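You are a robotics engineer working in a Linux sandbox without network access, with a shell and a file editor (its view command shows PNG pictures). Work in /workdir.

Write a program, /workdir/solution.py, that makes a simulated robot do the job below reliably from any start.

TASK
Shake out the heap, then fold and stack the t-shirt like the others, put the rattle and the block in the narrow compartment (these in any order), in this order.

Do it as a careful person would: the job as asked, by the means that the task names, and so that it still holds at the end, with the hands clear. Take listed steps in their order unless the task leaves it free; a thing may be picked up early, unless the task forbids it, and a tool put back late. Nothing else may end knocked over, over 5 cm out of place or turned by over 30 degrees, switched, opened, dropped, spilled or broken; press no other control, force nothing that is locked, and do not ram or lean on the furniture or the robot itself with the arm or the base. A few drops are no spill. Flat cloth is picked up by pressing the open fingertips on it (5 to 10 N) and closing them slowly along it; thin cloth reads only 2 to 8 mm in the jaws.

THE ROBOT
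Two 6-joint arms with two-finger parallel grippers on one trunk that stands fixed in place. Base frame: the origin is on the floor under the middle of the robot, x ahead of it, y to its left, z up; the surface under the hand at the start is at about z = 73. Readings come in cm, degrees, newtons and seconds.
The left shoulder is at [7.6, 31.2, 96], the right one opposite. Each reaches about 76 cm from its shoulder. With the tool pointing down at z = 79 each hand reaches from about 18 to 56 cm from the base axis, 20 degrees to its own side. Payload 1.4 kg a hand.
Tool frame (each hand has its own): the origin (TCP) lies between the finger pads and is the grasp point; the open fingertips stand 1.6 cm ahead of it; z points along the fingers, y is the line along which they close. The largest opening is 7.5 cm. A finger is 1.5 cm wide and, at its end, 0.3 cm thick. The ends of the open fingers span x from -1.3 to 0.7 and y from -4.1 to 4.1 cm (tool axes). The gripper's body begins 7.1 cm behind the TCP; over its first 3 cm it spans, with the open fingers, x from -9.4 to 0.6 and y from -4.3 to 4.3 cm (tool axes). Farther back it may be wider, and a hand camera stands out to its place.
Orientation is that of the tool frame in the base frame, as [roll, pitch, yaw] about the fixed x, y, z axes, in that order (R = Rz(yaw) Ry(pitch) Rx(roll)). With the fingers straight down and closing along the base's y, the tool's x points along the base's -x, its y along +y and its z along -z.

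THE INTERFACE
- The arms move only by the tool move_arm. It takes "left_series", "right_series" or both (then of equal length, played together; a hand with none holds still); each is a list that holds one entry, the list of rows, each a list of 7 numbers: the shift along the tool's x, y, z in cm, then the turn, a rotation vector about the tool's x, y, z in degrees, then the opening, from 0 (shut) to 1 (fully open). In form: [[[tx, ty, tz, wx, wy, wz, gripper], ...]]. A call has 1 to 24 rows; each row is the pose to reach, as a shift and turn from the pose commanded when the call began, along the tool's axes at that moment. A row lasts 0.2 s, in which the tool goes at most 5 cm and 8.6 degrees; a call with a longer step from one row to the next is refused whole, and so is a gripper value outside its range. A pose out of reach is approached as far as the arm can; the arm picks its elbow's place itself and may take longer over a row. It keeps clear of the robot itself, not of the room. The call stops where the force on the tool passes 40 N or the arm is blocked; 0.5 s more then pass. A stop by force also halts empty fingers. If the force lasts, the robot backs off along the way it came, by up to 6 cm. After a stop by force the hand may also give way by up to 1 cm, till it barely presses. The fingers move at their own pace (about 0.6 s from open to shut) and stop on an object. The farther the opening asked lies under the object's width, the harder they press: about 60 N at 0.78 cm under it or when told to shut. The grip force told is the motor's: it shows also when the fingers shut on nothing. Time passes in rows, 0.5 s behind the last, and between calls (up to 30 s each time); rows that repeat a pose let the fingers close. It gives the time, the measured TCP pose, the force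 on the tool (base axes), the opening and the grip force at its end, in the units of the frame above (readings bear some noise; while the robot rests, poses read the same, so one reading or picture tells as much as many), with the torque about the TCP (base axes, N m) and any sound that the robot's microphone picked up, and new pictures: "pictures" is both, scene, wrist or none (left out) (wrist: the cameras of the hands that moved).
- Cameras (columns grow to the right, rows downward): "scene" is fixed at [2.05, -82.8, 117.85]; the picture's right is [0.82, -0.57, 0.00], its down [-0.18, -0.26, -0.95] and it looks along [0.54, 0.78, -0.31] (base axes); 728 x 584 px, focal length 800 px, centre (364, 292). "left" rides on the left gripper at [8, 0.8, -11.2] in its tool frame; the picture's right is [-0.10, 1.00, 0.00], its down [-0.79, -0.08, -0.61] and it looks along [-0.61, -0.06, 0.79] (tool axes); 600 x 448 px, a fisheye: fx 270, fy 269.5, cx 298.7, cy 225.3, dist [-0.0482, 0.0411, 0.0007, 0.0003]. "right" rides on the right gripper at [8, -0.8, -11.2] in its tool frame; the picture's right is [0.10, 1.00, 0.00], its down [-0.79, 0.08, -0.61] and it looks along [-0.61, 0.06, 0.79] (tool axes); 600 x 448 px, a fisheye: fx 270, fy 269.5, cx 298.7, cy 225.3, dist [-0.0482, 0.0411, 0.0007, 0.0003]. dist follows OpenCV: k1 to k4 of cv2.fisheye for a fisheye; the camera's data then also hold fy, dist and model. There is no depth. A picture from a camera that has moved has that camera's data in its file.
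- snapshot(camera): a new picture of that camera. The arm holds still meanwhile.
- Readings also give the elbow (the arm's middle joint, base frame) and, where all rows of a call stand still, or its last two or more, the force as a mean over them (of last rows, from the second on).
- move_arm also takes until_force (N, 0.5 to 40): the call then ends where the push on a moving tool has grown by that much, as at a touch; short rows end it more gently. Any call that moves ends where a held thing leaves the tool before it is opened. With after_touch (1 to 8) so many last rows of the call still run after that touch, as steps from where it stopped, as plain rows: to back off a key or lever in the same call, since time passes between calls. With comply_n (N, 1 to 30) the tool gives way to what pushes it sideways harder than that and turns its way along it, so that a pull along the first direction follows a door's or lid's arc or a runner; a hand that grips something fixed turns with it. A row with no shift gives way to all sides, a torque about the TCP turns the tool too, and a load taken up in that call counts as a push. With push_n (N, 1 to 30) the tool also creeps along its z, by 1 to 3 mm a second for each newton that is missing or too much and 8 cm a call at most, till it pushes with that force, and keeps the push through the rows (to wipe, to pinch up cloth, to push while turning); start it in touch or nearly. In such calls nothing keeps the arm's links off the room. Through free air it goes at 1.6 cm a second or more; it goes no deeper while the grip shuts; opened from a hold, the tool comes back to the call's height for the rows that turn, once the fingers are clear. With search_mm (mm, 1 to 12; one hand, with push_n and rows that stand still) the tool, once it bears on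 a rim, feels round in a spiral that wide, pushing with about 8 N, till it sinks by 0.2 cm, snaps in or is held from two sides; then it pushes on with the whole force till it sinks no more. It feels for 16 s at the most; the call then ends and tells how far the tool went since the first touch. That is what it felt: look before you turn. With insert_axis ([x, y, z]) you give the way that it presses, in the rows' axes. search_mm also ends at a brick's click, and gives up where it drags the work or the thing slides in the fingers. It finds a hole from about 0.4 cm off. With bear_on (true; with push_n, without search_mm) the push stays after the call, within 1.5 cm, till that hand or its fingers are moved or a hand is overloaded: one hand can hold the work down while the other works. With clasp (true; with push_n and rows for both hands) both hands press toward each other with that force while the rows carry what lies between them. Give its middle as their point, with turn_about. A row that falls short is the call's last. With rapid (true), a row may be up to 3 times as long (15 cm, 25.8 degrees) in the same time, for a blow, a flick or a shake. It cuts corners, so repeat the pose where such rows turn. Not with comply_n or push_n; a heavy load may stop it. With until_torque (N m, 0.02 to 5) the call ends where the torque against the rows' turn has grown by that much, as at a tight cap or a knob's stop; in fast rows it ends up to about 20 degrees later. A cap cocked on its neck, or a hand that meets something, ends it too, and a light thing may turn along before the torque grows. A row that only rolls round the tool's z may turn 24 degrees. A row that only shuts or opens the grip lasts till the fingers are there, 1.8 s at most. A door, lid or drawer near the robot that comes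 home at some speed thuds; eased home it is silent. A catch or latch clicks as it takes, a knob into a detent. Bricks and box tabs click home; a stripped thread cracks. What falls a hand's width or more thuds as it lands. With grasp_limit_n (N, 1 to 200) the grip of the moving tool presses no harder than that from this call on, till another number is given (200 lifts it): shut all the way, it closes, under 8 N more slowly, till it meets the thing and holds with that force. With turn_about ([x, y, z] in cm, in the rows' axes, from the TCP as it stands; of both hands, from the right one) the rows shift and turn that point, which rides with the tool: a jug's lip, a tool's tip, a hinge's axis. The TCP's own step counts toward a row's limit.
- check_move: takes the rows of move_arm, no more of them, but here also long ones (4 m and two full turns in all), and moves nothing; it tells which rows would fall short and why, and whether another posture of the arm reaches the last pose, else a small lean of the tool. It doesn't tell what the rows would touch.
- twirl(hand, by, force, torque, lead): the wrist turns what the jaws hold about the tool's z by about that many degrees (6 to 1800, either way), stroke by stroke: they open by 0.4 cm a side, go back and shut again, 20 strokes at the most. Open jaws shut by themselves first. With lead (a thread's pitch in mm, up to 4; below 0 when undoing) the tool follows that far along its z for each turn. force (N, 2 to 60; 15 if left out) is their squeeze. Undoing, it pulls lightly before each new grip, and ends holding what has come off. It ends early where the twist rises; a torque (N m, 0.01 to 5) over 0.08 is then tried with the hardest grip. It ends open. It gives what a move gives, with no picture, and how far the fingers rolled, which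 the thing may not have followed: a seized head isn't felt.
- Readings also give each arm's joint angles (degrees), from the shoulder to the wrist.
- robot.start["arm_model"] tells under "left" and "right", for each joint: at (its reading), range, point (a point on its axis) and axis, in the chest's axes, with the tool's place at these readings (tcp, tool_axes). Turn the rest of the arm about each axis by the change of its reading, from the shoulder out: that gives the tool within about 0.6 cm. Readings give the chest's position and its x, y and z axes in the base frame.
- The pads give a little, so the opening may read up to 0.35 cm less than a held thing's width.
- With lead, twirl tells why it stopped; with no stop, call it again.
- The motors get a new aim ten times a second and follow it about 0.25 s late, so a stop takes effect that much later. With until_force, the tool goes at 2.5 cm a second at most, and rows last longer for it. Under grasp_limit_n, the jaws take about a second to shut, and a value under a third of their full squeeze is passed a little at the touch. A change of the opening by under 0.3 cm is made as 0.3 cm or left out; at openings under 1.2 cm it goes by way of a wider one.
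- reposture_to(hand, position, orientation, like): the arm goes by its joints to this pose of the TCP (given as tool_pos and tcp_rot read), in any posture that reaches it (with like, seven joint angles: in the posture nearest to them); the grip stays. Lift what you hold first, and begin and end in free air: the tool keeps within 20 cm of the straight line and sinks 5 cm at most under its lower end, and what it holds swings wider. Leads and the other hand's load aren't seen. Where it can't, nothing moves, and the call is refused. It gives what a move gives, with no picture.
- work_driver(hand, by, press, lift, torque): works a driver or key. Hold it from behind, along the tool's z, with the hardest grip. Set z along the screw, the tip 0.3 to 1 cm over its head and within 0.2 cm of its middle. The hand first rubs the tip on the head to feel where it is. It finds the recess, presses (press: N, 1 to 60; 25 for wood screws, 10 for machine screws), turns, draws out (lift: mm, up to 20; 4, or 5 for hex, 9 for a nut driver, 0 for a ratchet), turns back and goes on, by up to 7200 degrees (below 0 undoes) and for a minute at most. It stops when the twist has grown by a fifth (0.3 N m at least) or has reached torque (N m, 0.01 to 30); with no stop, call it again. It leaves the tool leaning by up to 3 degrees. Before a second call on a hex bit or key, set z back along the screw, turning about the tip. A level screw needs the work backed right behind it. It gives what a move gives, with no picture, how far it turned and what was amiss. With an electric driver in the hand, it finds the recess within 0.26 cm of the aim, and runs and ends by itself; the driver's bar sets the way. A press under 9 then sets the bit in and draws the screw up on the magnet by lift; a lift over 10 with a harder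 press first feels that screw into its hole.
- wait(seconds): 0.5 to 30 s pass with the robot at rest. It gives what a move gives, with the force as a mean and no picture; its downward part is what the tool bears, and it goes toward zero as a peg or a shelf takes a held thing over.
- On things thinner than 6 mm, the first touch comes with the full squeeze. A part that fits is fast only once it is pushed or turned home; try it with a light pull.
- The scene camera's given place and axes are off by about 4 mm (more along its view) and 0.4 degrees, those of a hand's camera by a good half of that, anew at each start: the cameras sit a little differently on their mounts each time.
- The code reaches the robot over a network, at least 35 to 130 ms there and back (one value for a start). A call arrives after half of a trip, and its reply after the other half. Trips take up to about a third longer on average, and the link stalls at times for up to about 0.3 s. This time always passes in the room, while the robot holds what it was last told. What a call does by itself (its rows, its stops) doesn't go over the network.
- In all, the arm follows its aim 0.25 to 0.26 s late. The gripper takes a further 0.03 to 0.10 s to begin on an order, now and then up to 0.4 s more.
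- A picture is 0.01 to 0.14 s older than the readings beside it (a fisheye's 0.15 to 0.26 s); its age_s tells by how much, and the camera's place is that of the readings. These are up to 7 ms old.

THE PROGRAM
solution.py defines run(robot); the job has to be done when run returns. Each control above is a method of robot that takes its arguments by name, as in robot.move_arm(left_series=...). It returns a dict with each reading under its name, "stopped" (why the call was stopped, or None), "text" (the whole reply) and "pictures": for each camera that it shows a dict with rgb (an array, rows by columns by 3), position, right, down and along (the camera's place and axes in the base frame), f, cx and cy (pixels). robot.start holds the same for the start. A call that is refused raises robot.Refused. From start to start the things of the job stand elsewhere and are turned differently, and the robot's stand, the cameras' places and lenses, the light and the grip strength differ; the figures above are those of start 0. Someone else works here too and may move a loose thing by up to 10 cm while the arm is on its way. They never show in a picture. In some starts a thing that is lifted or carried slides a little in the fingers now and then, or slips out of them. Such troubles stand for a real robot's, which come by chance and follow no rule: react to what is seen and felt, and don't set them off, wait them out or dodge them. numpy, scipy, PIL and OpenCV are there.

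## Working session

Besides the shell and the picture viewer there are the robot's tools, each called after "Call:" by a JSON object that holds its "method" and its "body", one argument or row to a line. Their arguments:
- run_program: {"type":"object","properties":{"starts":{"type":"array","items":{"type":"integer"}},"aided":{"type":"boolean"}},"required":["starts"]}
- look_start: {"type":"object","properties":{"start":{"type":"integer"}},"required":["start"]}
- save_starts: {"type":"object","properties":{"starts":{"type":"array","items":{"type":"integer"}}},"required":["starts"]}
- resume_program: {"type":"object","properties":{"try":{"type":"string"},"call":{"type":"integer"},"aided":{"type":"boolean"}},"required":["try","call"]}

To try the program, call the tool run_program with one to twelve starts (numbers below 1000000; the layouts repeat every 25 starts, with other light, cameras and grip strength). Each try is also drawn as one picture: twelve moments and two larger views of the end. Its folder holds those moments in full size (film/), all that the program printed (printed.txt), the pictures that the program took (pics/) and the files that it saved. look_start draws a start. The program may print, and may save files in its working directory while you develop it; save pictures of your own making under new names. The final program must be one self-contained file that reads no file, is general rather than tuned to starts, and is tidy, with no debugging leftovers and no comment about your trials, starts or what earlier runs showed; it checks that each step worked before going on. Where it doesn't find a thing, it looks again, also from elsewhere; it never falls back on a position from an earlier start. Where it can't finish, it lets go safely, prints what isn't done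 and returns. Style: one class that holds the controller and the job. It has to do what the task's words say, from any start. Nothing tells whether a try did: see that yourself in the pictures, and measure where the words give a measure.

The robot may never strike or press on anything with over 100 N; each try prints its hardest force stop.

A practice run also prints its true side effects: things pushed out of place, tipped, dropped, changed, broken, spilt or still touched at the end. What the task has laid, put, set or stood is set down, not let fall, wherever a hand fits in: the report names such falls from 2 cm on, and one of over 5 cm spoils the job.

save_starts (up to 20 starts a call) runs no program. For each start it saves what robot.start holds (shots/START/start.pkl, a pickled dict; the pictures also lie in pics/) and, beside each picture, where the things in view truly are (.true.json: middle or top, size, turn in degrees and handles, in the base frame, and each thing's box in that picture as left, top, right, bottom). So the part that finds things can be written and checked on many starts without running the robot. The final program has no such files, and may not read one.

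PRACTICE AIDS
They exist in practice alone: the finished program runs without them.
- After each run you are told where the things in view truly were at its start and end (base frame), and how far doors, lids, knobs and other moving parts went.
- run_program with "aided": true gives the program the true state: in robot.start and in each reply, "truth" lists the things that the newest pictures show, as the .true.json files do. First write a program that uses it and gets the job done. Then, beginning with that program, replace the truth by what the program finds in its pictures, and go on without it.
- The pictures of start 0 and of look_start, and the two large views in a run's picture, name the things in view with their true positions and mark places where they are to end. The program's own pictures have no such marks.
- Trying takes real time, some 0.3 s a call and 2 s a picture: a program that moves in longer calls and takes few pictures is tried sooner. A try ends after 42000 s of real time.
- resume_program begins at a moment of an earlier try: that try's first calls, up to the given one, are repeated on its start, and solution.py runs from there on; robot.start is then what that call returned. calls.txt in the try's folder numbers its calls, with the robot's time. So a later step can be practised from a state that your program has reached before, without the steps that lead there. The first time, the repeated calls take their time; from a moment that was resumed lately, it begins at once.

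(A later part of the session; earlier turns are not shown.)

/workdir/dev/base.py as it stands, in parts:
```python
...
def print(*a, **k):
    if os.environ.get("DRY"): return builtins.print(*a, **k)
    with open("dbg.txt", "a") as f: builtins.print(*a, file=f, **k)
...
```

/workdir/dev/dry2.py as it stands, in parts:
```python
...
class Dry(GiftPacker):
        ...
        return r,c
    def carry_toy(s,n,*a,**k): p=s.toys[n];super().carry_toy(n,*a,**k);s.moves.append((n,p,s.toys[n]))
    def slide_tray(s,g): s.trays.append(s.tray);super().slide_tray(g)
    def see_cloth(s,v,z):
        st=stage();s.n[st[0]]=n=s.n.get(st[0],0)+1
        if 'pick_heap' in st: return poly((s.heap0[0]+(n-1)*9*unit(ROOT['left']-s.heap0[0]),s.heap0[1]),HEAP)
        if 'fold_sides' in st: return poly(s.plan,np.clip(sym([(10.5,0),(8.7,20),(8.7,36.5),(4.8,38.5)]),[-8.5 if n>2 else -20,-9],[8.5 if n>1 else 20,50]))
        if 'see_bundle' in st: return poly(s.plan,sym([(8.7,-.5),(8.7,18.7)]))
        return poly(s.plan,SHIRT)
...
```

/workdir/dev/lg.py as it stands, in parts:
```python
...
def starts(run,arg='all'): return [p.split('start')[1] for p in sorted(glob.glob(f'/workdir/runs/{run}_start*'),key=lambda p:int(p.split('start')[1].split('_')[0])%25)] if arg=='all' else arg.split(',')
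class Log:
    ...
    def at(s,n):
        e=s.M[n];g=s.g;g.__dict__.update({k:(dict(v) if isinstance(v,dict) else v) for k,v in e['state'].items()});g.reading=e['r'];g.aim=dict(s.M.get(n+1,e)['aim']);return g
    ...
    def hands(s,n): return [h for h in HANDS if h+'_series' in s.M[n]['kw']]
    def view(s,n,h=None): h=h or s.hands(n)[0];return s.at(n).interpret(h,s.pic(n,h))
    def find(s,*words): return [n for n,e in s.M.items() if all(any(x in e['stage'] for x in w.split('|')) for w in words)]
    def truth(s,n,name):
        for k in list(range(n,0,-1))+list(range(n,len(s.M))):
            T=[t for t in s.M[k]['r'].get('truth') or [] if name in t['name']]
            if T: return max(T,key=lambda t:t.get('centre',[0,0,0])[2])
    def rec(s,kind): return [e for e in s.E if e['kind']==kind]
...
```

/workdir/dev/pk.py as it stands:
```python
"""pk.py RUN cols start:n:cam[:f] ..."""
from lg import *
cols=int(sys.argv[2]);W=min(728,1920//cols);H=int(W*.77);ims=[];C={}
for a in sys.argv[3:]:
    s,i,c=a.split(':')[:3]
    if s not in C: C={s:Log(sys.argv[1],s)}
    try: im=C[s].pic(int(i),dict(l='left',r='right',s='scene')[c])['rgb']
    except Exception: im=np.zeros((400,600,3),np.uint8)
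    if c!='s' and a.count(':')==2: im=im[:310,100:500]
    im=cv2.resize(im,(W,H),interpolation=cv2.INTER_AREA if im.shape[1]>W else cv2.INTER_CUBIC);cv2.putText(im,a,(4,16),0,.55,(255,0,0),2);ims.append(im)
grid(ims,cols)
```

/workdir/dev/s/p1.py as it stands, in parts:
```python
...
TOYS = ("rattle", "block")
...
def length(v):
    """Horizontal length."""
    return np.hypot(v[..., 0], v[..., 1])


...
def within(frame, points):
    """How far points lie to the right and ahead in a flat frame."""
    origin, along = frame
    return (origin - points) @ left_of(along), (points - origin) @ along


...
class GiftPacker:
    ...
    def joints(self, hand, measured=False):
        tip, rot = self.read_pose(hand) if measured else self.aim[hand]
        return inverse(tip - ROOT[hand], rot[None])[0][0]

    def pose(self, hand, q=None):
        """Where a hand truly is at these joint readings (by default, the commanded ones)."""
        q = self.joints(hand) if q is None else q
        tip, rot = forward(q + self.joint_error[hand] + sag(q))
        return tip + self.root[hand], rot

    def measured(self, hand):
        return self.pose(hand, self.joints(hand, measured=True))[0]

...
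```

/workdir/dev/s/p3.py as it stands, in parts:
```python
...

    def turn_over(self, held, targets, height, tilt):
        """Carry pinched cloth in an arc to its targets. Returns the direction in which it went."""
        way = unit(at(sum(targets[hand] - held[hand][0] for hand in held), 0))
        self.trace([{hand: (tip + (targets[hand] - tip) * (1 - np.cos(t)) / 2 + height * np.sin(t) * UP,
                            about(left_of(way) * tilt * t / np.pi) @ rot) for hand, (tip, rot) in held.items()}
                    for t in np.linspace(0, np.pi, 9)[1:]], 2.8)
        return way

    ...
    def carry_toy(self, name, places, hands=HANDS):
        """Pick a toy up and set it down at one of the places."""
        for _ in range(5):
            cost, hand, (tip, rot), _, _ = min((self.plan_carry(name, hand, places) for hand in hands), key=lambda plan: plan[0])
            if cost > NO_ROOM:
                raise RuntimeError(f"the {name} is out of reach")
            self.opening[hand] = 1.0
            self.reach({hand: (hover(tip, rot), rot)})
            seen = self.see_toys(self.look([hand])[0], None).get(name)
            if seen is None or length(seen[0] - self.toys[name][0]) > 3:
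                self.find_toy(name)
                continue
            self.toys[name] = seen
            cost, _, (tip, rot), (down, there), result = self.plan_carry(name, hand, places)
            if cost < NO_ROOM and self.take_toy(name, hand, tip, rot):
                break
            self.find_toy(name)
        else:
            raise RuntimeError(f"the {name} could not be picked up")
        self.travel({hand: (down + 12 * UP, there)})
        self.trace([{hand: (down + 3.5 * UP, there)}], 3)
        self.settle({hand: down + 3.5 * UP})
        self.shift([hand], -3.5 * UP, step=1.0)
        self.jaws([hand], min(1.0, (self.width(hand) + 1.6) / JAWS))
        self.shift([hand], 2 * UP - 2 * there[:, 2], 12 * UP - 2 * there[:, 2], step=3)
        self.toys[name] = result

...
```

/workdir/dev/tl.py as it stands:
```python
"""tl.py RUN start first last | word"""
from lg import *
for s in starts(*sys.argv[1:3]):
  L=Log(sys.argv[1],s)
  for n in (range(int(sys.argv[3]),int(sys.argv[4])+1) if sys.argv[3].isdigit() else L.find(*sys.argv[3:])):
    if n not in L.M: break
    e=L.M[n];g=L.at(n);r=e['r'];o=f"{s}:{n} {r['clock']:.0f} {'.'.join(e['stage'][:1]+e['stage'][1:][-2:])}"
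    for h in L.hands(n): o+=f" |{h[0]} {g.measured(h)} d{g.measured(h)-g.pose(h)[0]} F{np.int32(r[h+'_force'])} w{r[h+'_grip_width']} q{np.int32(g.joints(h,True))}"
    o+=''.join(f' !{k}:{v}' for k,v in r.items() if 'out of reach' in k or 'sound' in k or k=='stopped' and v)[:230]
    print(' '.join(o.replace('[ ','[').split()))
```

View /tmp/v.png

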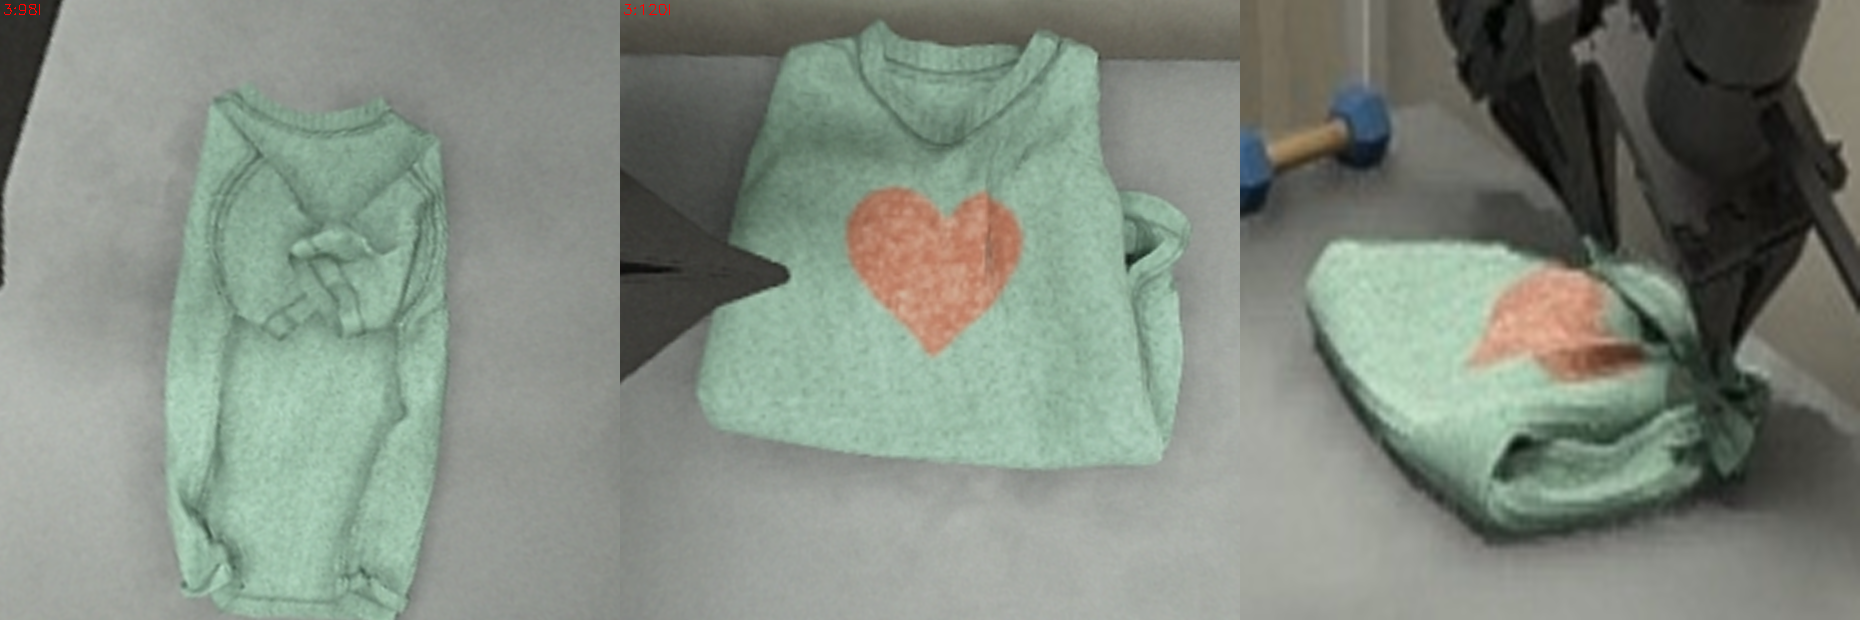

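```bash
cd /workdir/dev; cat > sp.py <<'E'
"""sp.py RUN starts: edges of the strip at several heights for each view in fold_sides"""
from lg import *
for s in starts(*sys.argv[1:3]):
    L=Log(sys.argv[1],s);ns=L.find('look','fold_sides')
    if not ns: continue
    sh=[e for e in L.rec('align') if e['n']<ns[0]][-1]['out']
    if len(sh[0])==2: sh=sh[0]
    for e in L.rec('turn_over')[:2]:
        for h in e['args'][0]: print(s,h,'pinch',np.array(within(sh,e['args'][0][h][0])),'target',np.array(within(sh,e['args'][1][h])),'w',L.M[e['n']]['r'][h+'_grip_width'])
    for n in ns:
        if n+1 in ns: continue
        v=L.view(n);c=L.g.see_cloth(v,74);x,y=within(sh,c)
        E=np.array([np.percentile(x[np.abs(y-k)<.4],[0,100]) if np.any(np.abs(y-k)<.4) else [0,0] for k in (2,8,14,20,26,31,34)])
        print('  ',n,'L',E[:,0],'R',E[:,1],'W',E[:,1]-E[:,0],'y',np.array([y.min(),y.max()]))
E
python sp.py 020 0,3,16,22,4,9,10; ls; ls /workdir/runs | cut -c1-3 | uniq -c | tr '\n' ' '
```

```text
0 left pinch [-18.8  26.6] target [-2.3 26.4] w 0.31
0 left pinch [20.6 26.3] target [ 0.6 26.1] w 0.24
   75 L [-13.1 -11.8 -10.8  -9.8  -9.   -8.4  -7.4] R [14.  12.3 11.   9.6  9.1  8.7  7.7] W [27.1 24.1 21.9 19.3 18.1 17.1 15.1] y [-0.5 36.3]
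   83 L [-11.6 -10.6  -9.8  -9.2  -8.5  -8.1  -7.1] R [8.7 9.2 9.8 9.8 9.1 8.7 7.4] W [20.3 19.8 19.6 19.1 17.6 16.8 14.5] y [-0.8 36.3]
   91 L [-10.3  -9.6 -10.   -9.8  -9.   -8.2  -7.1] R [7.2 8.5 9.3 9.6 9.1 8.4 7.2] W [17.6 18.1 19.3 19.4 18.1 16.6 14.3] y [-1.8 36. ]
   99 L [ -9.6  -9.8 -10.6 -10.5  -9.5  -8.4  -6.9] R [6.  7.5 8.5 8.6 8.6 8.2 5.9] W [15.6 17.3 19.1 19.1 18.1 16.5 12.8] y [-2.9 35.2]
   107 L [-10.4 -10.8 -11.3 -10.8  -9.5  -8.4  -6.3] R [4.9 6.7 7.8 8.1 8.3 7.7 4.2] W [15.3 17.5 19.1 18.8 17.8 16.1 10.5] y [-4. 34.]
3 right pinch [-22.4  26.7] target [ 1.3 26.5] w 0.2
3 left pinch [21.8 26. ] target [-0.7 25.8] w 0.15
   74 L [-13.8 -11.9 -10.6  -9.6  -8.3  -7.5  -7. ] R [14.  12.8 11.9 10.9 10.2  9.8  9.2] W [27.8 24.8 22.5 20.5 18.5 17.3 16.3] y [-0.1 37.2]
   82 L [-12.2 -10.7  -9.9  -8.8  -8.3  -7.4  -6.8] R [ 8.8  9.3 10.1 10.4 10.2 10.1  8.5] W [21.  20.  20.  19.3 18.5 17.5 15.3] y [-0.9 36.7]
   90 L [-9.5 -9.4 -9.6 -9.3 -8.5 -7.7 -7.1] R [ 8.   9.1  9.9 10.2 10.   9.6  7.7] W [17.5 18.5 19.5 19.5 18.5 17.3 14.8] y [-1.5 36.4]
   98 L [ -9.   -9.9 -10.1  -9.8  -9.   -8.2  -7.5] R [8.  9.1 9.6 9.4 9.2 8.6 5. ] W [17.  19.  19.8 19.3 18.3 16.8 12.5] y [-3.  35.1]
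16 right pinch [-19.5  26.3] target [-1.7 26.1] w 0.23
16 left pinch [21.  27.4] target [-0.6 27. ] w 0.2
   90 L [-12.  -11.3  -9.8  -9.1  -8.7  -8.2  -7.7] R [13.3 12.2 10.9  9.6  9.1  8.6  8. ] W [25.2 23.5 20.8 18.8 17.8 16.8 15.8] y [ 0.7 38.5]
   98 L [ -9.7 -10.3 -10.1  -9.6  -8.7  -8.2  -8. ] R [13.3 12.5 11.2  9.9  9.1  8.8  8.3] W [23.  22.8 21.3 19.5 17.8 17.  16.3] y [ 0.2 38.5]
   106 L [-7.7 -8.5 -8.8 -8.6 -8.4 -8.2 -7.7] R [8.5 8.2 9.2 9.4 9.3 8.8 8.3] W [16.3 16.8 18.  18.  17.8 17.  16. ] y [-0.8 37.7]
22 right pinch [-22.5  26.6] target [ 1.4 26.4] w 0.23
22 left pinch [21.  27.1] target [ 0.2 26.9] w 0.16
   60 L [-13.9 -11.4 -10.1  -8.9  -8.4  -8.1  -7. ] R [14.7 12.9 11.2 10.4 10.2  9.9  9.5] W [28.5 24.3 21.3 19.3 18.5 18.  16.5] y [-0.4 37. ]
   68 L [-11.4  -9.9  -9.1  -8.4  -8.1  -8.1  -7. ] R [ 9.4  9.4  9.7  9.9 10.2  9.9  9.5] W [20.8 19.3 18.8 18.3 18.3 18.  16.5] y [-1.3 36.8]
   76 L [-8.1 -9.1 -9.4 -8.9 -8.6 -7.9 -6.8] R [8.4 8.7 9.4 9.7 9.9 9.9 7.7] W [16.5 17.8 18.8 18.5 18.5 17.8 14.5] y [-2.3 36.5]
4 right pinch [-21.8  27. ] target [ 1.5 26.2] w 0.05
4 right pinch [18.2 27. ] target [ 2.9 26.8] w 0.23
   78 L [-12.4 -11.5 -10.7 -10.1  -9.5  -9.   -8.6] R [13.7 13.5 11.9 10.4  9.9  9.3  8.7] W [26.1 25.  22.5 20.5 19.3 18.4 17.3] y [-0.  37.7]
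   86 L [-9.9 -9.7 -9.2 -9.1 -8.8 -8.3 -7.9] R [ 9.7  8.9  9.8 10.1 10.   9.9  9.1] W [19.6 18.5 19.  19.2 18.8 18.2 17. ] y [-1.1 36.9]
   94 L [ -9.8 -10.1 -10.   -9.6  -9.3  -8.7  -8.3] R [ 8.6  8.7  9.7 10.   9.8  9.3  8. ] W [18.4 18.8 19.7 19.6 19.1 18.  16.2] y [-1.6 36.6]
   102 L [ -9.4 -10.4 -10.5 -10.2  -9.7  -9.   -8.3] R [7.8 8.4 9.4 9.4 9.3 8.8 5.8] W [17.2 18.8 20.  19.6 18.9 17.8 14.1] y [-2.2 35.9]
   110 L [-10.5 -11.  -11.  -10.7 -10.1  -9.2  -8. ] R [6.9 7.7 8.5 8.7 8.6 8.2 3.9] W [17.4 18.7 19.6 19.4 18.7 17.4 11.9] y [-3.2 35.2]
9 right pinch [-22.1  26.9] target [ 1.  26.7] w 0.23
9 left pinch [19.8 25.6] target [ 1.3 25.3] w 0.25
   72 L [-11.7 -11.2 -10.2  -9.2  -8.5  -7.4  -6.7] R [14.5 12.7 11.7 10.9 10.3  9.7  9.4] W [26.2 23.9 21.8 20.1 18.8 17.1 16.1] y [ 0.2 37.9]
   80 L [-10.3  -9.7  -9.2  -8.5  -8.1  -7.3  -6.6] R [10.7 10.2 10.3 10.8 10.5  9.8  9.4] W [21.  19.9 19.6 19.4 18.6 17.2 16. ] y [-0.8 37.3]
   88 L [-8.6 -8.3 -8.2 -7.9 -7.5 -6.6 -5.9] R [ 9.7  8.9  9.8 10.8 10.5  9.9  8.6] W [18.3 17.3 18.  18.7 18.1 16.6 14.5] y [-1.9 36.3]
   96 L [-6.8 -6.9 -7.1 -7.3 -6.8 -5.9 -5.1] R [ 9.7  9.1 10.3 11.3 10.8 10.4  7.1] W [16.5 16.1 17.5 18.6 17.6 16.3 12.2] y [-3.1 35.2]
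   104 L [-5.6 -6.3 -6.5 -6.5 -6.1 -5.1 -3.3] R [ 9.1  9.9 11.1 11.8 11.3 10.4 -2.8] W [14.7 16.2 17.6 18.4 17.4 15.5  0.5] y [-4.4 33.7]
10 right pinch [-22.5  27.2] target [ 1.4 26.8] w 0.18
10 right pinch [17.7 26.9] target [ 3.4 26.7] w 0.24
   84 L [-13.9 -12.7 -11.4 -10.2  -9.3  -8.5  -7.9] R [11.7 11.2 10.6 10.   9.6  9.6  8.9] W [25.6 24.  22.  20.2 18.9 18.1 16.8] y [-0.1 38.2]
   92 L [-10.2  -9.9  -9.6  -9.4  -9.5  -8.9  -7.9] R [9.3 9.2 9.  8.8 8.9 9.  8.3] W [19.5 19.1 18.6 18.2 18.4 17.9 16.2] y [-1.8 38.2]
   100 L [-9.6 -9.5 -9.8 -9.5 -9.9 -8.9 -8.1] R [8.3 8.3 8.3 8.2 8.7 8.6 7.6] W [17.9 17.8 18.1 17.7 18.6 17.5 15.7] y [-2.8 37.7]
base.py
base_old.py
build.sh
bv.py
cal.pkl
cal2.py
cal3.py
cal4.py
calib.py
cam.py
dall.sh
data.py
dry.py
dry2.py
e1.py
e10.py
e11.py
e12.py
e13.py
e14.py
e2.py
e3.py
e4.py
e5.py
e6.py
e7.py
e8.py
e9.py
ed.py
heap.py
k1.py
lay.py
layouts.pkl
lg.py
lib.py
mklay.py
multi.py
pick.py
pk.py
s
seg.py
seq.py
show.py
sp.py
sv.py
t1.py
t2.py
tab.py
tcal.py
theap.py
tl.py
tm.py
tops.py
ttab.py
ttip.py
vis.py
wrap.py
     12 016      12 017      12 018      12 019      12 020 
```

```bash
cd /workdir/dev; cat > ty.py <<'E'
"""ty.py RUN starts: toy carries"""
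from lg import *
for s in starts(*sys.argv[1:3]):
    L=Log(sys.argv[1],s);last={}
    for n,e in L.M.items():
        r=e['r'];st=e['stage']
        if st[-2:]==['take_toy','jaws']:
            h=L.hands(n)[0];g=L.at(n);p,R=g.pose(h,g.joints(h,True));T=min((L.truth(n-2,k) for k in TOYS),key=lambda t:length(t['centre']-p))
            ws=[L.M[k]['r'][h+'_grip_width'] for k in range(n,n+6) if k in L.M];k=[k for k in L.find('carry_toy','jaws') if k>n][:1];nm='rattle' if 'rattle' in T['name'] else 'block';o=''
            if k:
                k=k[0];g=L.at(k);o=f"down {g.measured(h)} F{L.M[k-1]['r'][h+'_force'][2]:.0f} true {L.truth(k,nm)['centre']} later {L.truth(min(k+4,len(L.M)),nm)['centre']}"
            print(f"{s}:{n} {st[0][:4]} {h[0]} {nm} at {T['centre']} in tool {(T['centre']-p)@R} lean {np.degrees(np.arccos(-R[2,2])):.0f} w{ws} {o}")
        if r['stopped'] or any('sound' in k for k in r): print('   !',s,n,st[:1],st[-2:],(r['stopped'] or '')[:60],[str(v)[:50] for k,v in r.items() if 'sound' in k])
E
python ty.py 020 all
```

```text
0:19 make l block at [57.9, 27.3, 74.9] in tool [ 0.4 -0.2 -1.1] lean 22 w[3.72, 3.72, 3.72, 3.72, 3.72, 3.72] down [54.3 43.2 74.1] F-0 true [53.7, 42.5, 74.9] later [53.7, 42.5, 74.9]
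0:32 make l rattle at [42.5, 17.4, 74.6] in tool [ 0.8 -0.  -0.9] lean 8 w[1.16, 1.16, 1.16, 1.16, 1.16, 1.16] down [39.  46.2 73.8] F3 true [38.6, 45.7, 74.6] later [38.6, 45.7, 74.6]
0:123 pack l rattle at [38.6, 45.7, 74.6] in tool [ 0.1 -0.2 -1.2] lean 8 w[1.18, 1.18, 1.18, 1.18, 1.18, 1.18] down [35.4 -5.  73.5] F0 true [34.9, -4.6, 74.6] later [34.9, -4.6, 74.6]
0:136 pack r rattle at [34.9, -4.6, 74.6] in tool [ 0.2  0.4 -0.9] lean 8 w[1.15, 1.15, 1.15, 1.15, 1.15, 1.15] down [ 62.3 -32.4  74.1] F0 true [62.2, -32.2, 75.2] later [62.2, -32.2, 75.2]
0:151 pack l block at [53.7, 42.5, 74.9] in tool [ 0.4 -0.1 -1.2] lean 15 w[3.72, 3.72, 3.72, 3.71, 3.71, 3.71] down [35.5 -5.1 74. ] F-0 true [34.7, -4.3, 74.9] later [34.7, -4.3, 74.9]
0:164 pack r block at [34.7, -4.3, 74.9] in tool [-0.3  0.  -1.1] lean 22 w[3.72, 3.72, 3.72, 3.72, 3.72, 3.72] down [ 62.1 -22.1  74.7] F-1 true [61.6, -22.2, 75.5] later [61.6, -22.2, 75.5]
3:18 make l rattle at [40.9, 24.5, 74.6] in tool [ 0.   0.1 -0.9] lean 8 w[1.15, 1.15, 1.15, 1.15, 1.15, 1.15] down [55.9 35.7 73.5] F1 true [55.8, 35.5, 74.6] later [55.8, 35.5, 74.6]
3:31 make r block at [29.3, 21.2, 74.9] in tool [ 0.8  0.1 -1.2] lean 22 w[3.73, 3.73, 3.73, 3.73, 3.73, 3.73] down [ 28.2 -66.4  73.9] F0 true [27.9, -65.7, 74.9] later [27.9, -65.7, 74.9]
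3:137 pack l rattle at [55.8, 35.5, 74.6] in tool [-0.3  0.1 -0.9] lean 8 w[1.15, 1.15, 1.15, 1.15, 1.15, 1.15] down [34.9 -6.2 73.8] F2 true [35.3, -6.3, 74.6] later [35.3, -6.3, 74.6]
3:150 pack r rattle at [35.3, -6.3, 74.6] in tool [ 0.2 -0.  -1. ] lean 8 w[1.15, 1.15, 1.15, 1.15, 1.15, 1.15] down [ 55.3 -33.1  74.2] F1 true [55.2, -32.9, 75.2] later [55.2, -32.9, 75.2]
3:165 pack r block at [27.9, -65.7, 74.9] in tool [ 0.3  0.2 -0.9] lean 8 w[3.7, 3.7, 3.7, 3.7, 3.7, 3.7] down [ 54.2 -23.1  74.6] F0 true [53.6, -23.0, 75.5] later [53.6, -23.0, 75.5]
4:32 make r rattle at [70.5, -25.7, 74.6] in tool [ 0.5 -0.5 -1.7] lean 50 w[1.15, 1.15, 1.15, 1.15, 1.15, 1.15] down [ 15.2 -82.   74.5] F3 true [14.4, -80.3, 74.6] later [14.4, -80.3, 74.6]
4:126 pack r rattle at [14.4, -80.3, 74.6] in tool [ 0.7  0.  -1.3] lean 15 w[1.18, 1.18, 1.18, 1.18, 1.18, 1.18] down [ 25.6 -67.   74.4] F-0 true [25.9, -66.1, 75.2] later [25.9, -66.1, 75.2]
6:20 make l rattle at [58.0, 2.8, 74.6] in tool [ 0.7 -0.2 -1.4] lean 29 w[1.18, 1.15, 1.15, 1.15, 1.15, 1.15] down [61.7 15.9 73.7] F0 true [60.7, 16.0, 74.6] later [60.7, 16.0, 74.6]
6:33 make r block at [43.2, -11.3, 74.9] in tool [ 0.5 -0.1 -1.2] lean 22 w[3.71, 3.71, 3.71, 3.71, 3.71, 3.71] down [ 42.9 -54.3  74. ] F-0 true [42.2, -53.8, 74.9] later [42.2, -53.8, 74.9]
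6:96 pack l rattle at [60.7, 16.0, 74.6] in tool [ 0.4 -0.1 -1.4] lean 22 w[1.18, 1.18, 1.18, 1.18, 1.18, 1.18] down [38.4 -7.9 74. ] F1 true [37.8, -7.3, 75.0] later [37.8, -7.3, 75.0]
6:109 pack r rattle at [37.8, -7.3, 75.0] in tool [ 0.5 -0.3 -1.4] lean 8 w[1.18, 1.18, 1.18, 1.18, 1.18, 1.18] down [ 20.8 -64.5  74.4] F2 true [21.4, -64.2, 75.2] later [21.4, -64.2, 75.2]
6:125 pack r block at [42.2, -53.8, 74.9] in tool [ 0.5 -0.2 -1.3] lean 22 w[3.71, 3.71, 3.71, 3.71, 3.71, 3.71] down [ 29.3 -58.6  74.6] F0 true [28.6, -58.0, 75.5] later [28.6, -58.0, 75.5]
8:20 make r rattle at [57.6, -0.3, 74.6] in tool [ 0.6 -0.  -1. ] lean 22 w[1.17, 1.15, 1.15, 1.15, 1.15, 1.15] down [ -9.  -67.6  74.5] F5 true [-8.5, -67.4, 74.6] later [-8.5, -67.4, 74.6]
8:34 make r block at [55.5, -15.6, 74.9] in tool [ 0.2 -0.3 -0.9] lean 15 w[3.7, 3.7, 3.7, 3.7, 3.7, 3.7] down [ -0.2 -76.3  75. ] F8 true [-0.1, -75.7, 74.9] later [-0.1, -75.7, 74.9]
   ! 8 93 ['fold_sides'] ['fold_edge', 'turn_over'] stopped in row 3 (right hand): the held thing left the tool; []
8:103 pack r rattle at [-8.5, -67.4, 74.6] in tool [ 0.3  0.3 -0.9] lean 8 w[1.17, 1.17, 1.17, 1.17, 1.17, 1.17] down [ 19.8 -73.2  74.2] F1 true [20.5, -73.0, 75.2] later [20.5, -73.0, 75.2]
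8:118 pack r block at [-0.1, -75.7, 74.9] in tool [ 0.5  0.2 -1.2] lean 15 w[3.74, 3.74, 3.7, 3.7, 3.7, 3.7] down [ 28.6 -66.9  74.7] F1 true [28.0, -66.4, 75.5] later [28.0, -66.4, 75.5]
9:30 make l rattle at [67.6, 14.9, 74.6] in tool [ 0.4 -0.  -0.6] lean 30 w[1.15, 1.15, 1.13, 1.13, 1.13, 1.13] down [64.3 33.3 74. ] F3 true [63.8, 33.2, 74.6] later [63.8, 33.2, 74.6]
9:120 pack l rattle at [63.8, 33.2, 74.6] in tool [ 0.4  0.7 -1.2] lean 22 w[1.15, 1.29, 0.0, 5.61, 5.61, 7.5] 
   ! 9 122 ['pack_toy'] ['carry_toy', 'travel'] stopped in row 1 (left hand): the held thing left the tool;  []
10:20 make r rattle at [62.8, -11.0, 74.6] in tool [ 0.  -0.2 -1.1] lean 36 w[1.14, 1.14, 1.14, 1.14, 1.14, 1.14] down [-10.8 -63.9  74.3] F8 true [-10.5, -63.5, 74.6] later [-10.5, -63.5, 74.6]
10:34 make r block at [44.6, -7.8, 74.9] in tool [ 0.2  0.1 -1.1] lean 8 w[3.72, 3.72, 3.72, 3.72, 3.72, 3.72] down [ -1.8 -71.9  74.3] F4 true [-1.8, -71.4, 74.9] later [-1.8, -71.4, 74.9]
10:142 pack r rattle at [-10.5, -63.5, 74.6] in tool [ 1.1  0.2 -0.8] lean 10 w[1.17, 1.17, 1.17, 1.17, 1.17, 1.17] down [ 45.1 -44.3  74.2] F-0 true [44.4, -45.2, 75.2] later [44.4, -45.2, 75.2]
10:157 pack r block at [-1.8, -71.4, 74.9] in tool [ 0.9  0.1 -1.2] lean 8 w[3.72, 3.72, 3.72, 3.72, 3.72, 3.72] down [ 51.8 -36.9  74.1] F-0 true [50.9, -36.7, 75.5] later [50.9, -36.7, 75.5]
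15:20 make r block at [51.4, 4.5, 74.9] in tool [ 0.8 -0.  -1.1] lean 29 w[3.71, 3.71, 3.71, 3.71, 3.71, 3.71] down [ 41.2 -57.2  75.1] F5 true [40.7, -56.5, 74.9] later [40.7, -56.5, 74.9]
15:33 make r rattle at [63.1, -6.3, 74.6] in tool [ 0.3  0.5 -1.3] lean 43 w[1.19, 1.19, 1.19, 1.19, 1.19, 1.19] down [-17.3 -64.6  74.1] F1 true [-16.2, -63.9, 74.6] later [-16.2, -63.9, 74.6]
   ! 15 116 ['stack'] ['pinch', 'jaws'] stopped in row 1 (right hand): the force on the tool passed  []
15:128 pack r rattle at [-16.2, -63.9, 74.6] in tool [ 0.5  0.5 -1. ] lean 9 w[1.16, 1.16, 1.16, 1.16, 1.16, 1.16] down [ 49.3 -40.8  75.1] F4 true [48.9, -41.2, 75.2] later [48.9, -41.2, 75.2]
15:144 pack r block at [50.6, -54.8, 74.9] in tool [ 0.1  0.9 -1.1] lean 50 w[3.74, 3.74, 3.74, 3.74, 3.74, 3.74] down [ 53.1 -32.2  74.6] F-0 true [52.6, -31.2, 75.5] later [52.6, -31.2, 75.5]
16:20 make r block at [51.2, 15.9, 74.9] in tool [ 1.2 -2.6 -0.9] lean 52 w[0.0, 7.49, 7.49, 7.49, 7.49, 7.49] down [51.7 18.6 75. ] F1 true [53.0, 12.7, 74.9] later [53.0, 12.4, 74.9]
16:21 make r block at [51.3, 15.9, 74.9] in tool [ 0.7 -2.5 -0.8] lean 51 w[7.49, 7.49, 7.49, 7.49, 7.49, 7.49] down [54.7 13.3 74.2] F1 true [52.9, 12.6, 74.9] later [67.1, -23.0, 78.2]
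16:30 make r block at [53.0, 12.4, 74.9] in tool [ 0.9 -0.1 -1.8] lean 43 w[3.7, 3.7, 3.7, 3.7, 3.7, 3.7] down [ 68.9 -22.8  74. ] F1 true [67.0, -23.0, 74.9] later [67.0, -23.0, 74.9]
16:43 make r rattle at [40.7, -4.9, 74.6] in tool [ 1.2  0.3 -1.9] lean 36 w[1.16, 1.16, 1.16, 1.16, 1.16, 1.16] down [ 33.5 -86.8  73.8] F0 true [32.0, -85.3, 74.6] later [32.0, -85.3, 74.6]
16:142 pack r rattle at [32.0, -85.3, 74.6] in tool [ 1.2 -0.7 -1.6] lean 36 w[1.16, 1.16, 1.16, 1.16, 1.16, 1.16] down [ 58.7 -34.1  74.5] F2 true [58.4, -32.2, 75.2] later [58.4, -32.2, 75.2]
16:157 pack r block at [67.0, -23.0, 74.9] in tool [ 0.8 -0.2 -1.6] lean 36 w[3.73, 3.73, 3.73, 3.73, 3.73, 3.73] down [ 58.1 -23.5  74.8] F0 true [56.8, -23.0, 75.5] later [56.8, -23.0, 75.5]
18:18 make l block at [31.7, 39.4, 74.9] in tool [ 0.6  0.1 -1.2] lean 8 w[3.7, 3.7, 3.7, 3.7, 3.7, 3.7] down [33.  49.5 74.1] F-0 true [32.7, 48.7, 74.9] later [32.7, 48.7, 74.9]
18:31 make l rattle at [49.8, 37.0, 74.6] in tool [-0.2  0.3 -1.2] lean 15 w[1.17, 1.17, 1.17, 1.17, 1.17, 1.17] down [51.2 49.4 73.9] F-1 true [51.1, 49.0, 74.6] later [51.1, 49.0, 74.6]
18:70 pack l rattle at [51.1, 49.0, 74.6] in tool [ 0.4  0.  -1. ] lean 15 w[1.17, 1.17, 1.17, 1.17, 1.17, 1.17] down [32.7 -2.  74.1] F2 true [32.7, -1.2, 74.8] later [32.7, -1.2, 74.8]
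18:83 pack r rattle at [32.7, -1.2, 74.8] in tool [-0.4  0.4 -1.2] lean 22 w[1.17, 1.17, 1.17, 1.17, 1.17, 1.17] down [ 71.6 -24.5  74.8] F-0 true [71.6, -24.0, 75.2] later [71.6, -24.0, 75.2]
18:98 pack l block at [32.7, 48.7, 74.9] in tool [ 0.6 -0.1 -1.2] lean 8 w[3.73, 3.73, 3.73, 3.73, 3.73, 3.73] down [35.2 -1.5 73.9] F2 true [35.1, -0.8, 75.1] later [35.1, -0.8, 75.1]
18:111 pack r block at [35.1, -0.8, 75.1] in tool [ 0.  -0.2 -1. ] lean 8 w[3.75, 3.75, 3.75, 3.75, 3.75, 3.75] down [32.4 -4.6 73.9] F2 true [32.3, -4.6, 74.9] later [32.3, -4.6, 74.9]
18:124 pack r block at [32.3, -4.6, 74.9] in tool [ 0.1 -0.4 -0.8] lean 8 w[3.73, 3.73, 3.73, 3.73, 3.73, 3.73] down [32.5 -4.5 74.1] F1 true [32.5, -4.6, 74.9] later [32.5, -4.6, 74.9]
18:139 pack r block at [32.5, -4.6, 74.9] in tool [ 0.2 -0.2 -1.1] lean 8 w[3.7, 3.7, 3.7, 3.7, 3.7, 3.7] down [32.5 -4.6 74. ] F2 true [32.3, -5.0, 74.9] later [32.3, -5.0, 74.9]
18:152 pack r block at [32.3, -5.0, 74.9] in tool [ 0.3 -0.5 -0.7] lean 8 w[3.75, 3.75, 3.75, 3.75, 3.75, 3.75] down [32.4 -4.5 74.1] F2 true [32.2, -4.8, 74.9] later [32.2, -4.8, 74.9]
18:165 pack r block at [32.2, -4.8, 74.9] in tool [ 0.2 -0.2 -1. ] lean 8 w[3.73, 3.73, 3.73, 3.73, 3.73, 3.73] down [32.6 -4.4 73.9] F2 true [32.3, -4.7, 74.9] later [32.3, -4.7, 74.9]
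18:180 pack r block at [32.3, -4.7, 74.9] in tool [ 0.1 -0.6 -0.9] lean 8 w[3.7, 3.7, 3.7, 3.7, 3.7, 3.7] down [32.5 -4.7 74. ] F0 true [32.3, -4.9, 74.9] later [32.3, -4.9, 74.9]
18:193 pack r block at [32.3, -4.9, 74.9] in tool [ 0.2 -0.4 -1.1] lean 8 w[3.7, 3.7, 3.7, 3.7, 3.7, 3.7] down [32.6 -4.4 74. ] F1 true [32.5, -4.6, 74.9] later [32.5, -4.6, 74.9]
18:206 pack r block at [32.5, -4.6, 74.9] in tool [ 0.3 -0.4 -1. ] lean 8 w[3.7, 3.7, 3.7, 3.7, 3.7, 3.7] down [32.7 -4.5 73.9] F1 true [32.2, -4.9, 74.9] later [32.2, -4.9, 74.9]
20:19 make l block at [53.3, 7.6, 74.9] in tool [ 0.2  0.4 -1.1] lean 22 w[3.74, 3.74, 3.74, 3.74, 3.73, 3.73] down [58.9 13.1 74.1] F-0 true [58.6, 13.3, 74.9] later [58.6, 13.3, 74.9]
20:32 make r rattle at [58.5, -16.2, 74.6] in tool [ 0.1 -0.3 -1.1] lean 22 w[1.18, 1.18, 1.18, 1.18, 1.18, 1.18] down [ -9.2 -60.2  74.6] F14 true [-8.6, -59.9, 74.6] later [-8.6, -59.9, 74.6]
20:144 pack r rattle at [-8.6, -59.9, 74.6] in tool [ 1.3  0.4 -0.4] lean 9 w[1.18, 0.0, 5.62, 5.62, 7.5, 7.5] down [ -9.5 -64.7  74.4] F9 true [-3.2, -66.9, 74.6] later [-1.7, -68.3, 74.6]
   ! 20 145 ['pack_toy'] ['take_toy', 'shift'] stopped in row 4 (right hand): the held thing left the tool; []
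20:157 pack r rattle at [-3.3, -66.8, 74.6] in tool [ 3.7  5.3 -0.8] lean 8 w[0.0, 7.45, 7.49, 0.0, 0.0, 7.5] down [ -8.4 -66.7  74.8] F3 true [-1.7, -68.3, 74.6] later [-1.7, -68.3, 74.6]
20:158 pack r rattle at [-3.2, -66.9, 74.6] in tool [ 4.1  3.2 -0.2] lean 10 w[7.45, 7.49, 0.0, 0.0, 7.5, 7.5] down [ -3.  -68.7  74.3] F6 true [-2.4, -67.9, 74.7] later [31.6, -74.0, 74.6]
20:167 pack r rattle at [-1.7, -68.3, 74.6] in tool [ 1.   0.9 -0.5] lean 8 w[1.18, 1.18, 0.0, 5.59, 7.49, 7.49] down [ 31.3 -76.2  74.7] F8 true [31.6, -74.1, 74.7] later [33.0, -44.4, 77.9]
   ! 20 169 ['pack_toy'] ['carry_toy', 'travel'] stopped in row 5 (right hand): the held thing left the tool; []
20:186 pack r rattle at [31.6, -74.0, 74.6] in tool [ 1.7  0.2 -1.4] lean 48 w[1.19, 1.19, 1.19, 1.19, 1.19, 1.19] down [ 35.1 -43.7  75.2] F7 true [33.2, -44.5, 75.2] later [33.2, -44.5, 75.2]
20:201 pack r block at [58.6, 13.3, 74.9] in tool [ 0.9  0.  -1.9] lean 53 w[3.74, 3.74, 3.73, 3.73, 3.73, 3.73] down [ 44.1 -41.4  74.8] F2 true [44.6, -39.1, 75.5] later [44.6, -39.1, 75.5]
22:18 make l block at [38.9, 22.0, 74.9] in tool [ 0.5  0.  -0.9] lean 8 w[3.73, 3.73, 3.7, 3.7, 3.7, 3.7] down [50.6 36.3 74.1] F2 true [50.1, 36.2, 74.9] later [50.1, 36.2, 74.9]
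22:113 pack l rattle at [45.8, 39.0, 74.6] in tool [-0.5 -5.  -0.8] lean 8 w[0.0, 7.5, 7.5, 0.0, 0.0, 7.5] down [40.8 39.6 73.6] F-0 true [45.9, 39.0, 74.6] later [45.9, 39.0, 74.6]
22:114 pack l rattle at [45.8, 39.0, 74.6] in tool [-0.5 -5.1 -0.9] lean 8 w[7.5, 7.5, 0.0, 0.0, 7.5, 7.5] down [46.4 39.5 74.5] F16 true [45.7, 39.0, 74.6] later [41.2, 39.9, 74.6]
22:123 pack l rattle at [45.9, 39.0, 74.6] in tool [ 0.5  0.4 -0.2] lean 8 w[0.0, 7.5, 7.5, 0.0, 0.0, 7.47] down [46.  39.5 73.8] F0 true [41.4, 39.9, 74.6] later [41.2, 39.9, 74.6]
22:124 pack l rattle at [45.9, 39.0, 74.6] in tool [ 0.4  0.  -0.9] lean 8 w[7.5, 7.5, 0.0, 0.0, 7.47, 7.47] down [41.1 40.4 73.6] F0 true [41.2, 39.9, 74.6] later [35.6, -5.4, 78.2]
22:133 pack l rattle at [41.2, 39.9, 74.6] in tool [ 0.3 -0.2 -1.1] lean 8 w[1.17, 1.17, 1.17, 1.17, 1.17, 1.17] down [35.7 -5.7 73.6] F2 true [35.7, -5.3, 74.6] later [35.7, -5.3, 74.6]
22:146 pack r rattle at [35.7, -5.3, 74.6] in tool [ 0.3  0.2 -0.8] lean 8 w[1.17, 1.17, 1.17, 1.15, 1.15, 1.15] down [ 58.5 -32.7  74.2] F0 true [58.8, -32.2, 75.2] later [58.8, -32.2, 75.2]
22:161 pack l block at [52.7, 37.6, 74.9] in tool [ 0.4  0.2 -0.8] lean 8 w[3.7, 3.7, 3.7, 3.7, 3.7, 3.7] down [35.7 -5.8 74.2] F3 true [35.4, -5.2, 74.9] later [35.4, -5.2, 74.9]
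22:174 pack r block at [35.4, -5.2, 74.9] in tool [ 0.3  0.  -1. ] lean 15 w[3.7, 3.7, 3.7, 3.7, 3.7, 3.7] down [ 58.3 -22.   74.6] F0 true [57.7, -21.8, 75.5] later [57.7, -21.8, 75.5]
```

```bash
cd /workdir/dev; python tl.py 020 22 107 124 | cut -c1-150; python tl.py 020 9 8 36 | cut -c1-150;  python tl.py 020 9 116 123 | cut -c1-150; python pk.py 020 4 22:109:l:f 22:113:l:f 22:119:l:f 22:123:l:f 9:116:l:f 9:120:l:f 20:144:r:f 20:167:r:f
```

```text
22:107 257 find_tray.view_of.look |r [47.3 -24.7 97.4] d[-0.1 -0.1 0.3] F[-1 -1 0] w0.0 q[20 28 72 73 -18 72]
22:108 262 pack_toy.reach.travel |l [40.8 38.8 83.8] d[0. -0. 0.2] F[0 0 0] w7.5 q[16 27 100 51 5 62] |r [26.1 -39.4 103.1] d[0.1 -0.1 0.1] F[2 1 0] w
22:109 262 pack_toy.carry_toy.look |l [40.8 38.8 83.9] d[0. -0. 0.2] F[0 0 0] w7.5 q[16 26 100 51 5 62]
22:110 264 pack_toy.carry_toy.take_toy |l [40.8 39.3 78.7] d[0.1 -0. 0. ] F[1 0 0] w5.29 q[16 32 104 41 5 62]
22:111 265 pack_toy.take_toy.settle |l [40.8 39.2 78.7] d[0.2 -0. 0.1] F[0 0 0] w5.29 q[16 32 104 41 5 62]
22:112 266 pack_toy.take_toy.shift |l [40.9 39.6 73.8] d[0.2 -0.1 0.1] F[-1 0 0] w5.29 q[17 39 106 32 5 62]
22:113 267 pack_toy.take_toy.jaws |l [40.8 39.6 73.7] d[0.1 -0.1 -0. ] F[0 0 0] w0.0 q[17 39 107 32 5 61]
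22:114 269 pack_toy.take_toy.jaws |l [40.8 39.6 73.6] d[0.1 -0.1 -0.1] F[0 0 0] w7.5 q[17 39 106 32 5 61]
22:115 270 pack_toy.take_toy.shift |l [40.6 39.7 85.2] d[-0.1 0. -0.5] F[0 0 0] w7.5 q[17 26 97 54 5 61]
22:116 274 pack_toy.reach.travel |l [47.4 38.3 96.9] d[-0.2 -0. -0. ] F[-2 0 -1] w0.0 q[-3 28 75 67 25 -54]
22:117 275 pack_toy.view_of.look |l [47.4 38.3 96.9] d[-0.2 0. -0. ] F[0 0 0] w0.0 q[-3 28 75 67 25 -54]
22:118 280 pack_toy.reach.travel |l [45.6 38.5 84. ] d[-0. 0.1 0.3] F[0 0 1] w7.5 q[13 36 84 57 6 65]
22:119 281 pack_toy.carry_toy.look |l [45.6 38.5 83.9] d[-0. 0.1 0.3] F[0 0 0] w7.5 q[13 36 84 57 6 65]
22:120 282 pack_toy.carry_toy.take_toy |l [45.8 39. 79. ] d[0. -0.1 0.3] F[0 0 0] w5.29 q[14 41 88 49 6 65]
22:121 283 pack_toy.take_toy.settle |l [45.8 39.1 78.6] d[0.1 -0. 0.3] F[0 0 0] w5.29 q[14 41 88 48 6 65]
22:122 285 pack_toy.take_toy.shift |l [45.9 39.4 76.8] d[0.1 -0.2 3.4] F[-4 0 15] w5.27 q[15 43 89 45 5 64]
22:123 286 pack_toy.take_toy.jaws |l [46.4 39.5 74.5] d[0.6 -0.1 1.2] F[-2 0 0] w0.0 q[15 45 91 39 5 64]
22:124 287 pack_toy.take_toy.jaws |l [46. 39.5 73.8] d[0.2 -0. 0.4] F[0 0 0] w7.5 q[15 47 91 39 5 64]
9:8 14 take_stock.survey.look |l [28.8 29.3 104.1] d[-0.1 0.1 0.1] F[0 0 0] w0.0 q[ 5 -21 104 73 -3 20] |r [27.1 -21.1 104. ] d[-0.1 -0. 0. ] F[0 0 0]
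9:9 17 take_stock.survey.travel |l [26.4 19.7 104. ] d[-0. 0.2 -0. ] F[0 0 1] w0.0 q[-20 -31 113 64 -4 22] |r [28. -36.7 103.8] d[0. 0.1 -0.2] F[0 0 0
9:10 18 take_stock.survey.look |l [26.4 19.7 104. ] d[-0. 0.2 -0. ] F[0 0 0] w0.0 q[-20 -31 113 64 -4 22] |r [28. -36.7 103.8] d[0. 0. -0.2] F[0 1 0] 
9:11 20 take_stock.survey.travel |l [20. 11.9 103.8] d[-0.1 -0. -0.2] F[0 0 -2] w0.0 q[-49 -26 109 67 -1 25] |r [21.6 -46.7 103.8] d[-0.1 0.1 -0.2] F[
9:12 20 take_stock.survey.look |l [19.9 11.9 103.8] d[-0.2 -0.1 -0.1] F[0 0 0] w0.0 q[-50 -26 109 67 -1 26] |r [21.6 -46.7 103.8] d[-0.1 0.1 -0.2] F[0
9:13 27 take_stock.survey.travel |l [27.3 38.5 111.8] d[0. -0.2 -0.2] F[0 0 0] w0.0 q[ 4 -18 88 83 20 -10] |r [21.7 -13.3 111.8] d[0.1 -0. -0.2] F[0 0
9:14 27 take_stock.survey.look |l [27.3 38.5 111.7] d[0. -0.1 -0.2] F[0 0 0] w0.0 q[ 4 -18 88 83 20 -10] |r [21.6 -13.2 111.8] d[0. 0. -0.2] F[0 0 0] 
9:15 30 take_stock.survey.travel |l [28.9 28.9 112. ] d[-0. 0.1 0. ] F[0 0 1] w0.0 q[-7 -22 88 80 1 -17] |r [28.6 -27.2 111.9] d[-0.1 0. -0. ] F[1 0 2
9:16 30 take_stock.survey.look |l [28.9 28.9 112. ] d[-0. 0.1 0. ] F[0 0 0] w0.0 q[-7 -22 88 80 1 -17] |r [28.6 -27.3 111.9] d[-0.2 -0.1 -0.1] F[0 0 0
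9:17 32 take_stock.survey.travel |l [26.3 19.3 111.9] d[0.1 0. -0.1] F[0 0 0] w0.0 q[-35 -24 91 78 2 -15] |r [27.1 -38.8 111.9] d[-0. 0.1 -0.1] F[0 1 
9:18 33 take_stock.survey.look |l [26.3 19.2 111.9] d[0. 0. -0.1] F[0 0 1] w0.0 q[-35 -24 91 78 2 -15] |r [27.1 -38.8 111.9] d[-0. 0.1 -0.1] F[0 0 0] 
9:19 40 take_stock.reach.travel |l [25.8 39.2 103.1] d[-0.1 -0.1 0.1] F[0 0 0] w0.0 q[29 -23 108 70 -2 -1] |r [24.7 -34.9 97.3] d[-0. 0.1 0.2] F[0 -1 
9:20 41 take_stock.view_of.look |r [24.7 -34.9 97.3] d[-0. 0.1 0.2] F[0 1 0] w0.0 q[ 0 -3 109 82 -8 30]
9:21 44 take_stock.reach.travel |r [51.4 0.6 97.8] d[0.1 -0. 0.4] F[0 0 1] w0.0 q[46 46 43 66 -22 71]
9:22 45 take_stock.view_of.look |r [51.4 0.6 97.8] d[0.1 0. 0.4] F[0 0 0] w0.0 q[46 46 44 65 -22 71]
9:23 51 take_stock.reach.travel |l [48.7 -12.5 97.8] d[0.1 -0.1 0.4] F[-3 2 0] w0.0 q[-54 55 28 66 14 -87] |r [26. -39.4 103.1] d[0.2 -0.1 0.1] F[0 0 
9:24 51 take_stock.view_of.look |l [48.5 -12.3 97.3] d[-0.1 0.2 -0. ] F[-2 2 0] w0.0 q[-54 55 29 66 14 -87]
9:25 59 make_room.reach.travel |l [65.8 17. 83.1] d[0.2 0. 0.2] F[0 -1 0] w7.5 q[-10 56 54 39 -18 -74]
9:26 60 make_room.carry_toy.look |l [65.7 17. 83.2] d[0.2 0.1 0.2] F[1 0 0] w7.5 q[-10 56 54 39 -17 -74]
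9:27 61 make_room.carry_toy.take_toy |l [66.4 15.5 78.4] d[-0.1 0.1 0.1] F[-4 1 0] w5.29 q[-12 62 52 34 -17 -72]
9:28 62 make_room.take_toy.settle |l [66.7 15.4 78.6] d[0.1 0.1 0.4] F[-2 0 0] w5.29 q[-12 63 51 34 -17 -72]
9:29 64 make_room.take_toy.shift |l [67.6 14.4 73.9] d[-0.1 0.2 0.3] F[-3 2 1] w5.29 q[-12 71 46 32 -17 -72]
9:30 65 make_room.take_toy.jaws |l [67.8 14.3 74.2] d[0.2 0. 0.6] F[0 0 0] w1.15 q[-13 71 45 32 -17 -71]
9:31 66 make_room.take_toy.shift |l [67.5 14.3 85.1] d[-0.1 0.1 -0.4] F[2 0 0] w1.15 q[-13 55 53 34 -17 -71]
9:32 70 make_room.carry_toy.travel |l [64.1 33.3 85.7] d[-0. -0.1 0. ] F[3 0 0] w1.13 q[-2 60 40 51 18 -3]
9:33 71 make_room.carry_toy |l [64.2 33.2 77.5] d[0. -0.1 0.3] F[0 0 1] w1.13 q[-2 64 51 36 18 -3]
9:34 72 make_room.carry_toy.settle |l [64.1 33.2 77.2] d[-0. -0.2 0.2] F[0 -1 0] w1.13 q[-2 64 52 35 18 -3]
9:35 73 make_room.carry_toy.shift |l [64.2 33.3 74.3] d[0.1 -0.1 0.9] F[0 0 3] w1.13 q[-2 67 53 31 18 -3]
9:36 74 make_room.carry_toy.jaws |l [64.3 33.3 74. ] d[0.1 -0.1 0.5] F[0 0 0] w2.74 q[-2 67 52 31 18 -3]
9:116 257 pack_toy.carry_toy.look |l [61.8 33. 83.5] d[-0.1 0. 0.2] F[-1 0 0] w7.5 q[4 53 56 43 -3 -1]
9:117 259 pack_toy.carry_toy.take_toy |l [63.4 33. 78.9] d[-0.1 0.2 0.4] F[-4 0 0] w5.29 q[4 60 53 39 -3 -1]
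9:118 260 pack_toy.take_toy.settle |l [63.5 32.7 78.5] d[0. 0.2 0.4] F[-1 0 0] w5.29 q[3 60 53 38 -3 -1]
9:119 261 pack_toy.take_toy.shift |l [64.4 32.7 73.5] d[-0.2 0.1 0.3] F[-2 0 0] w5.29 q[3 68 49 35 -3 -1]
9:120 262 pack_toy.take_toy.jaws |l [64.6 32.5 73.6] d[0. -0.1 0.4] F[-3 0 1] w1.15 q[3 68 49 35 -2 0]
9:121 264 pack_toy.take_toy.shift |l [64.1 32.6 84.8] d[-0.5 0.1 -0.4] F[-5 0 -1] w1.29 q[3 63 34 56 -3 0]
9:122 264 pack_toy.carry_toy.travel |l [64. 31.8 85.2] d[0. 0. 0.] F[-1 0 0] w0.0 q[2 62 35 56 -2 0] !stopped:stopped in row 1 (left hand): the held t
9:123 266 let_go.jaws |l [64.1 31.8 85.5] d[0.1 0. 0.3] F[-2 0 0] w5.61 q[2 62 34 56 -3 0] |r [25.9 -39.3 103.1] d[0. -0.1 0.1] F[0 0 0] w5.61 q[-27 -
```

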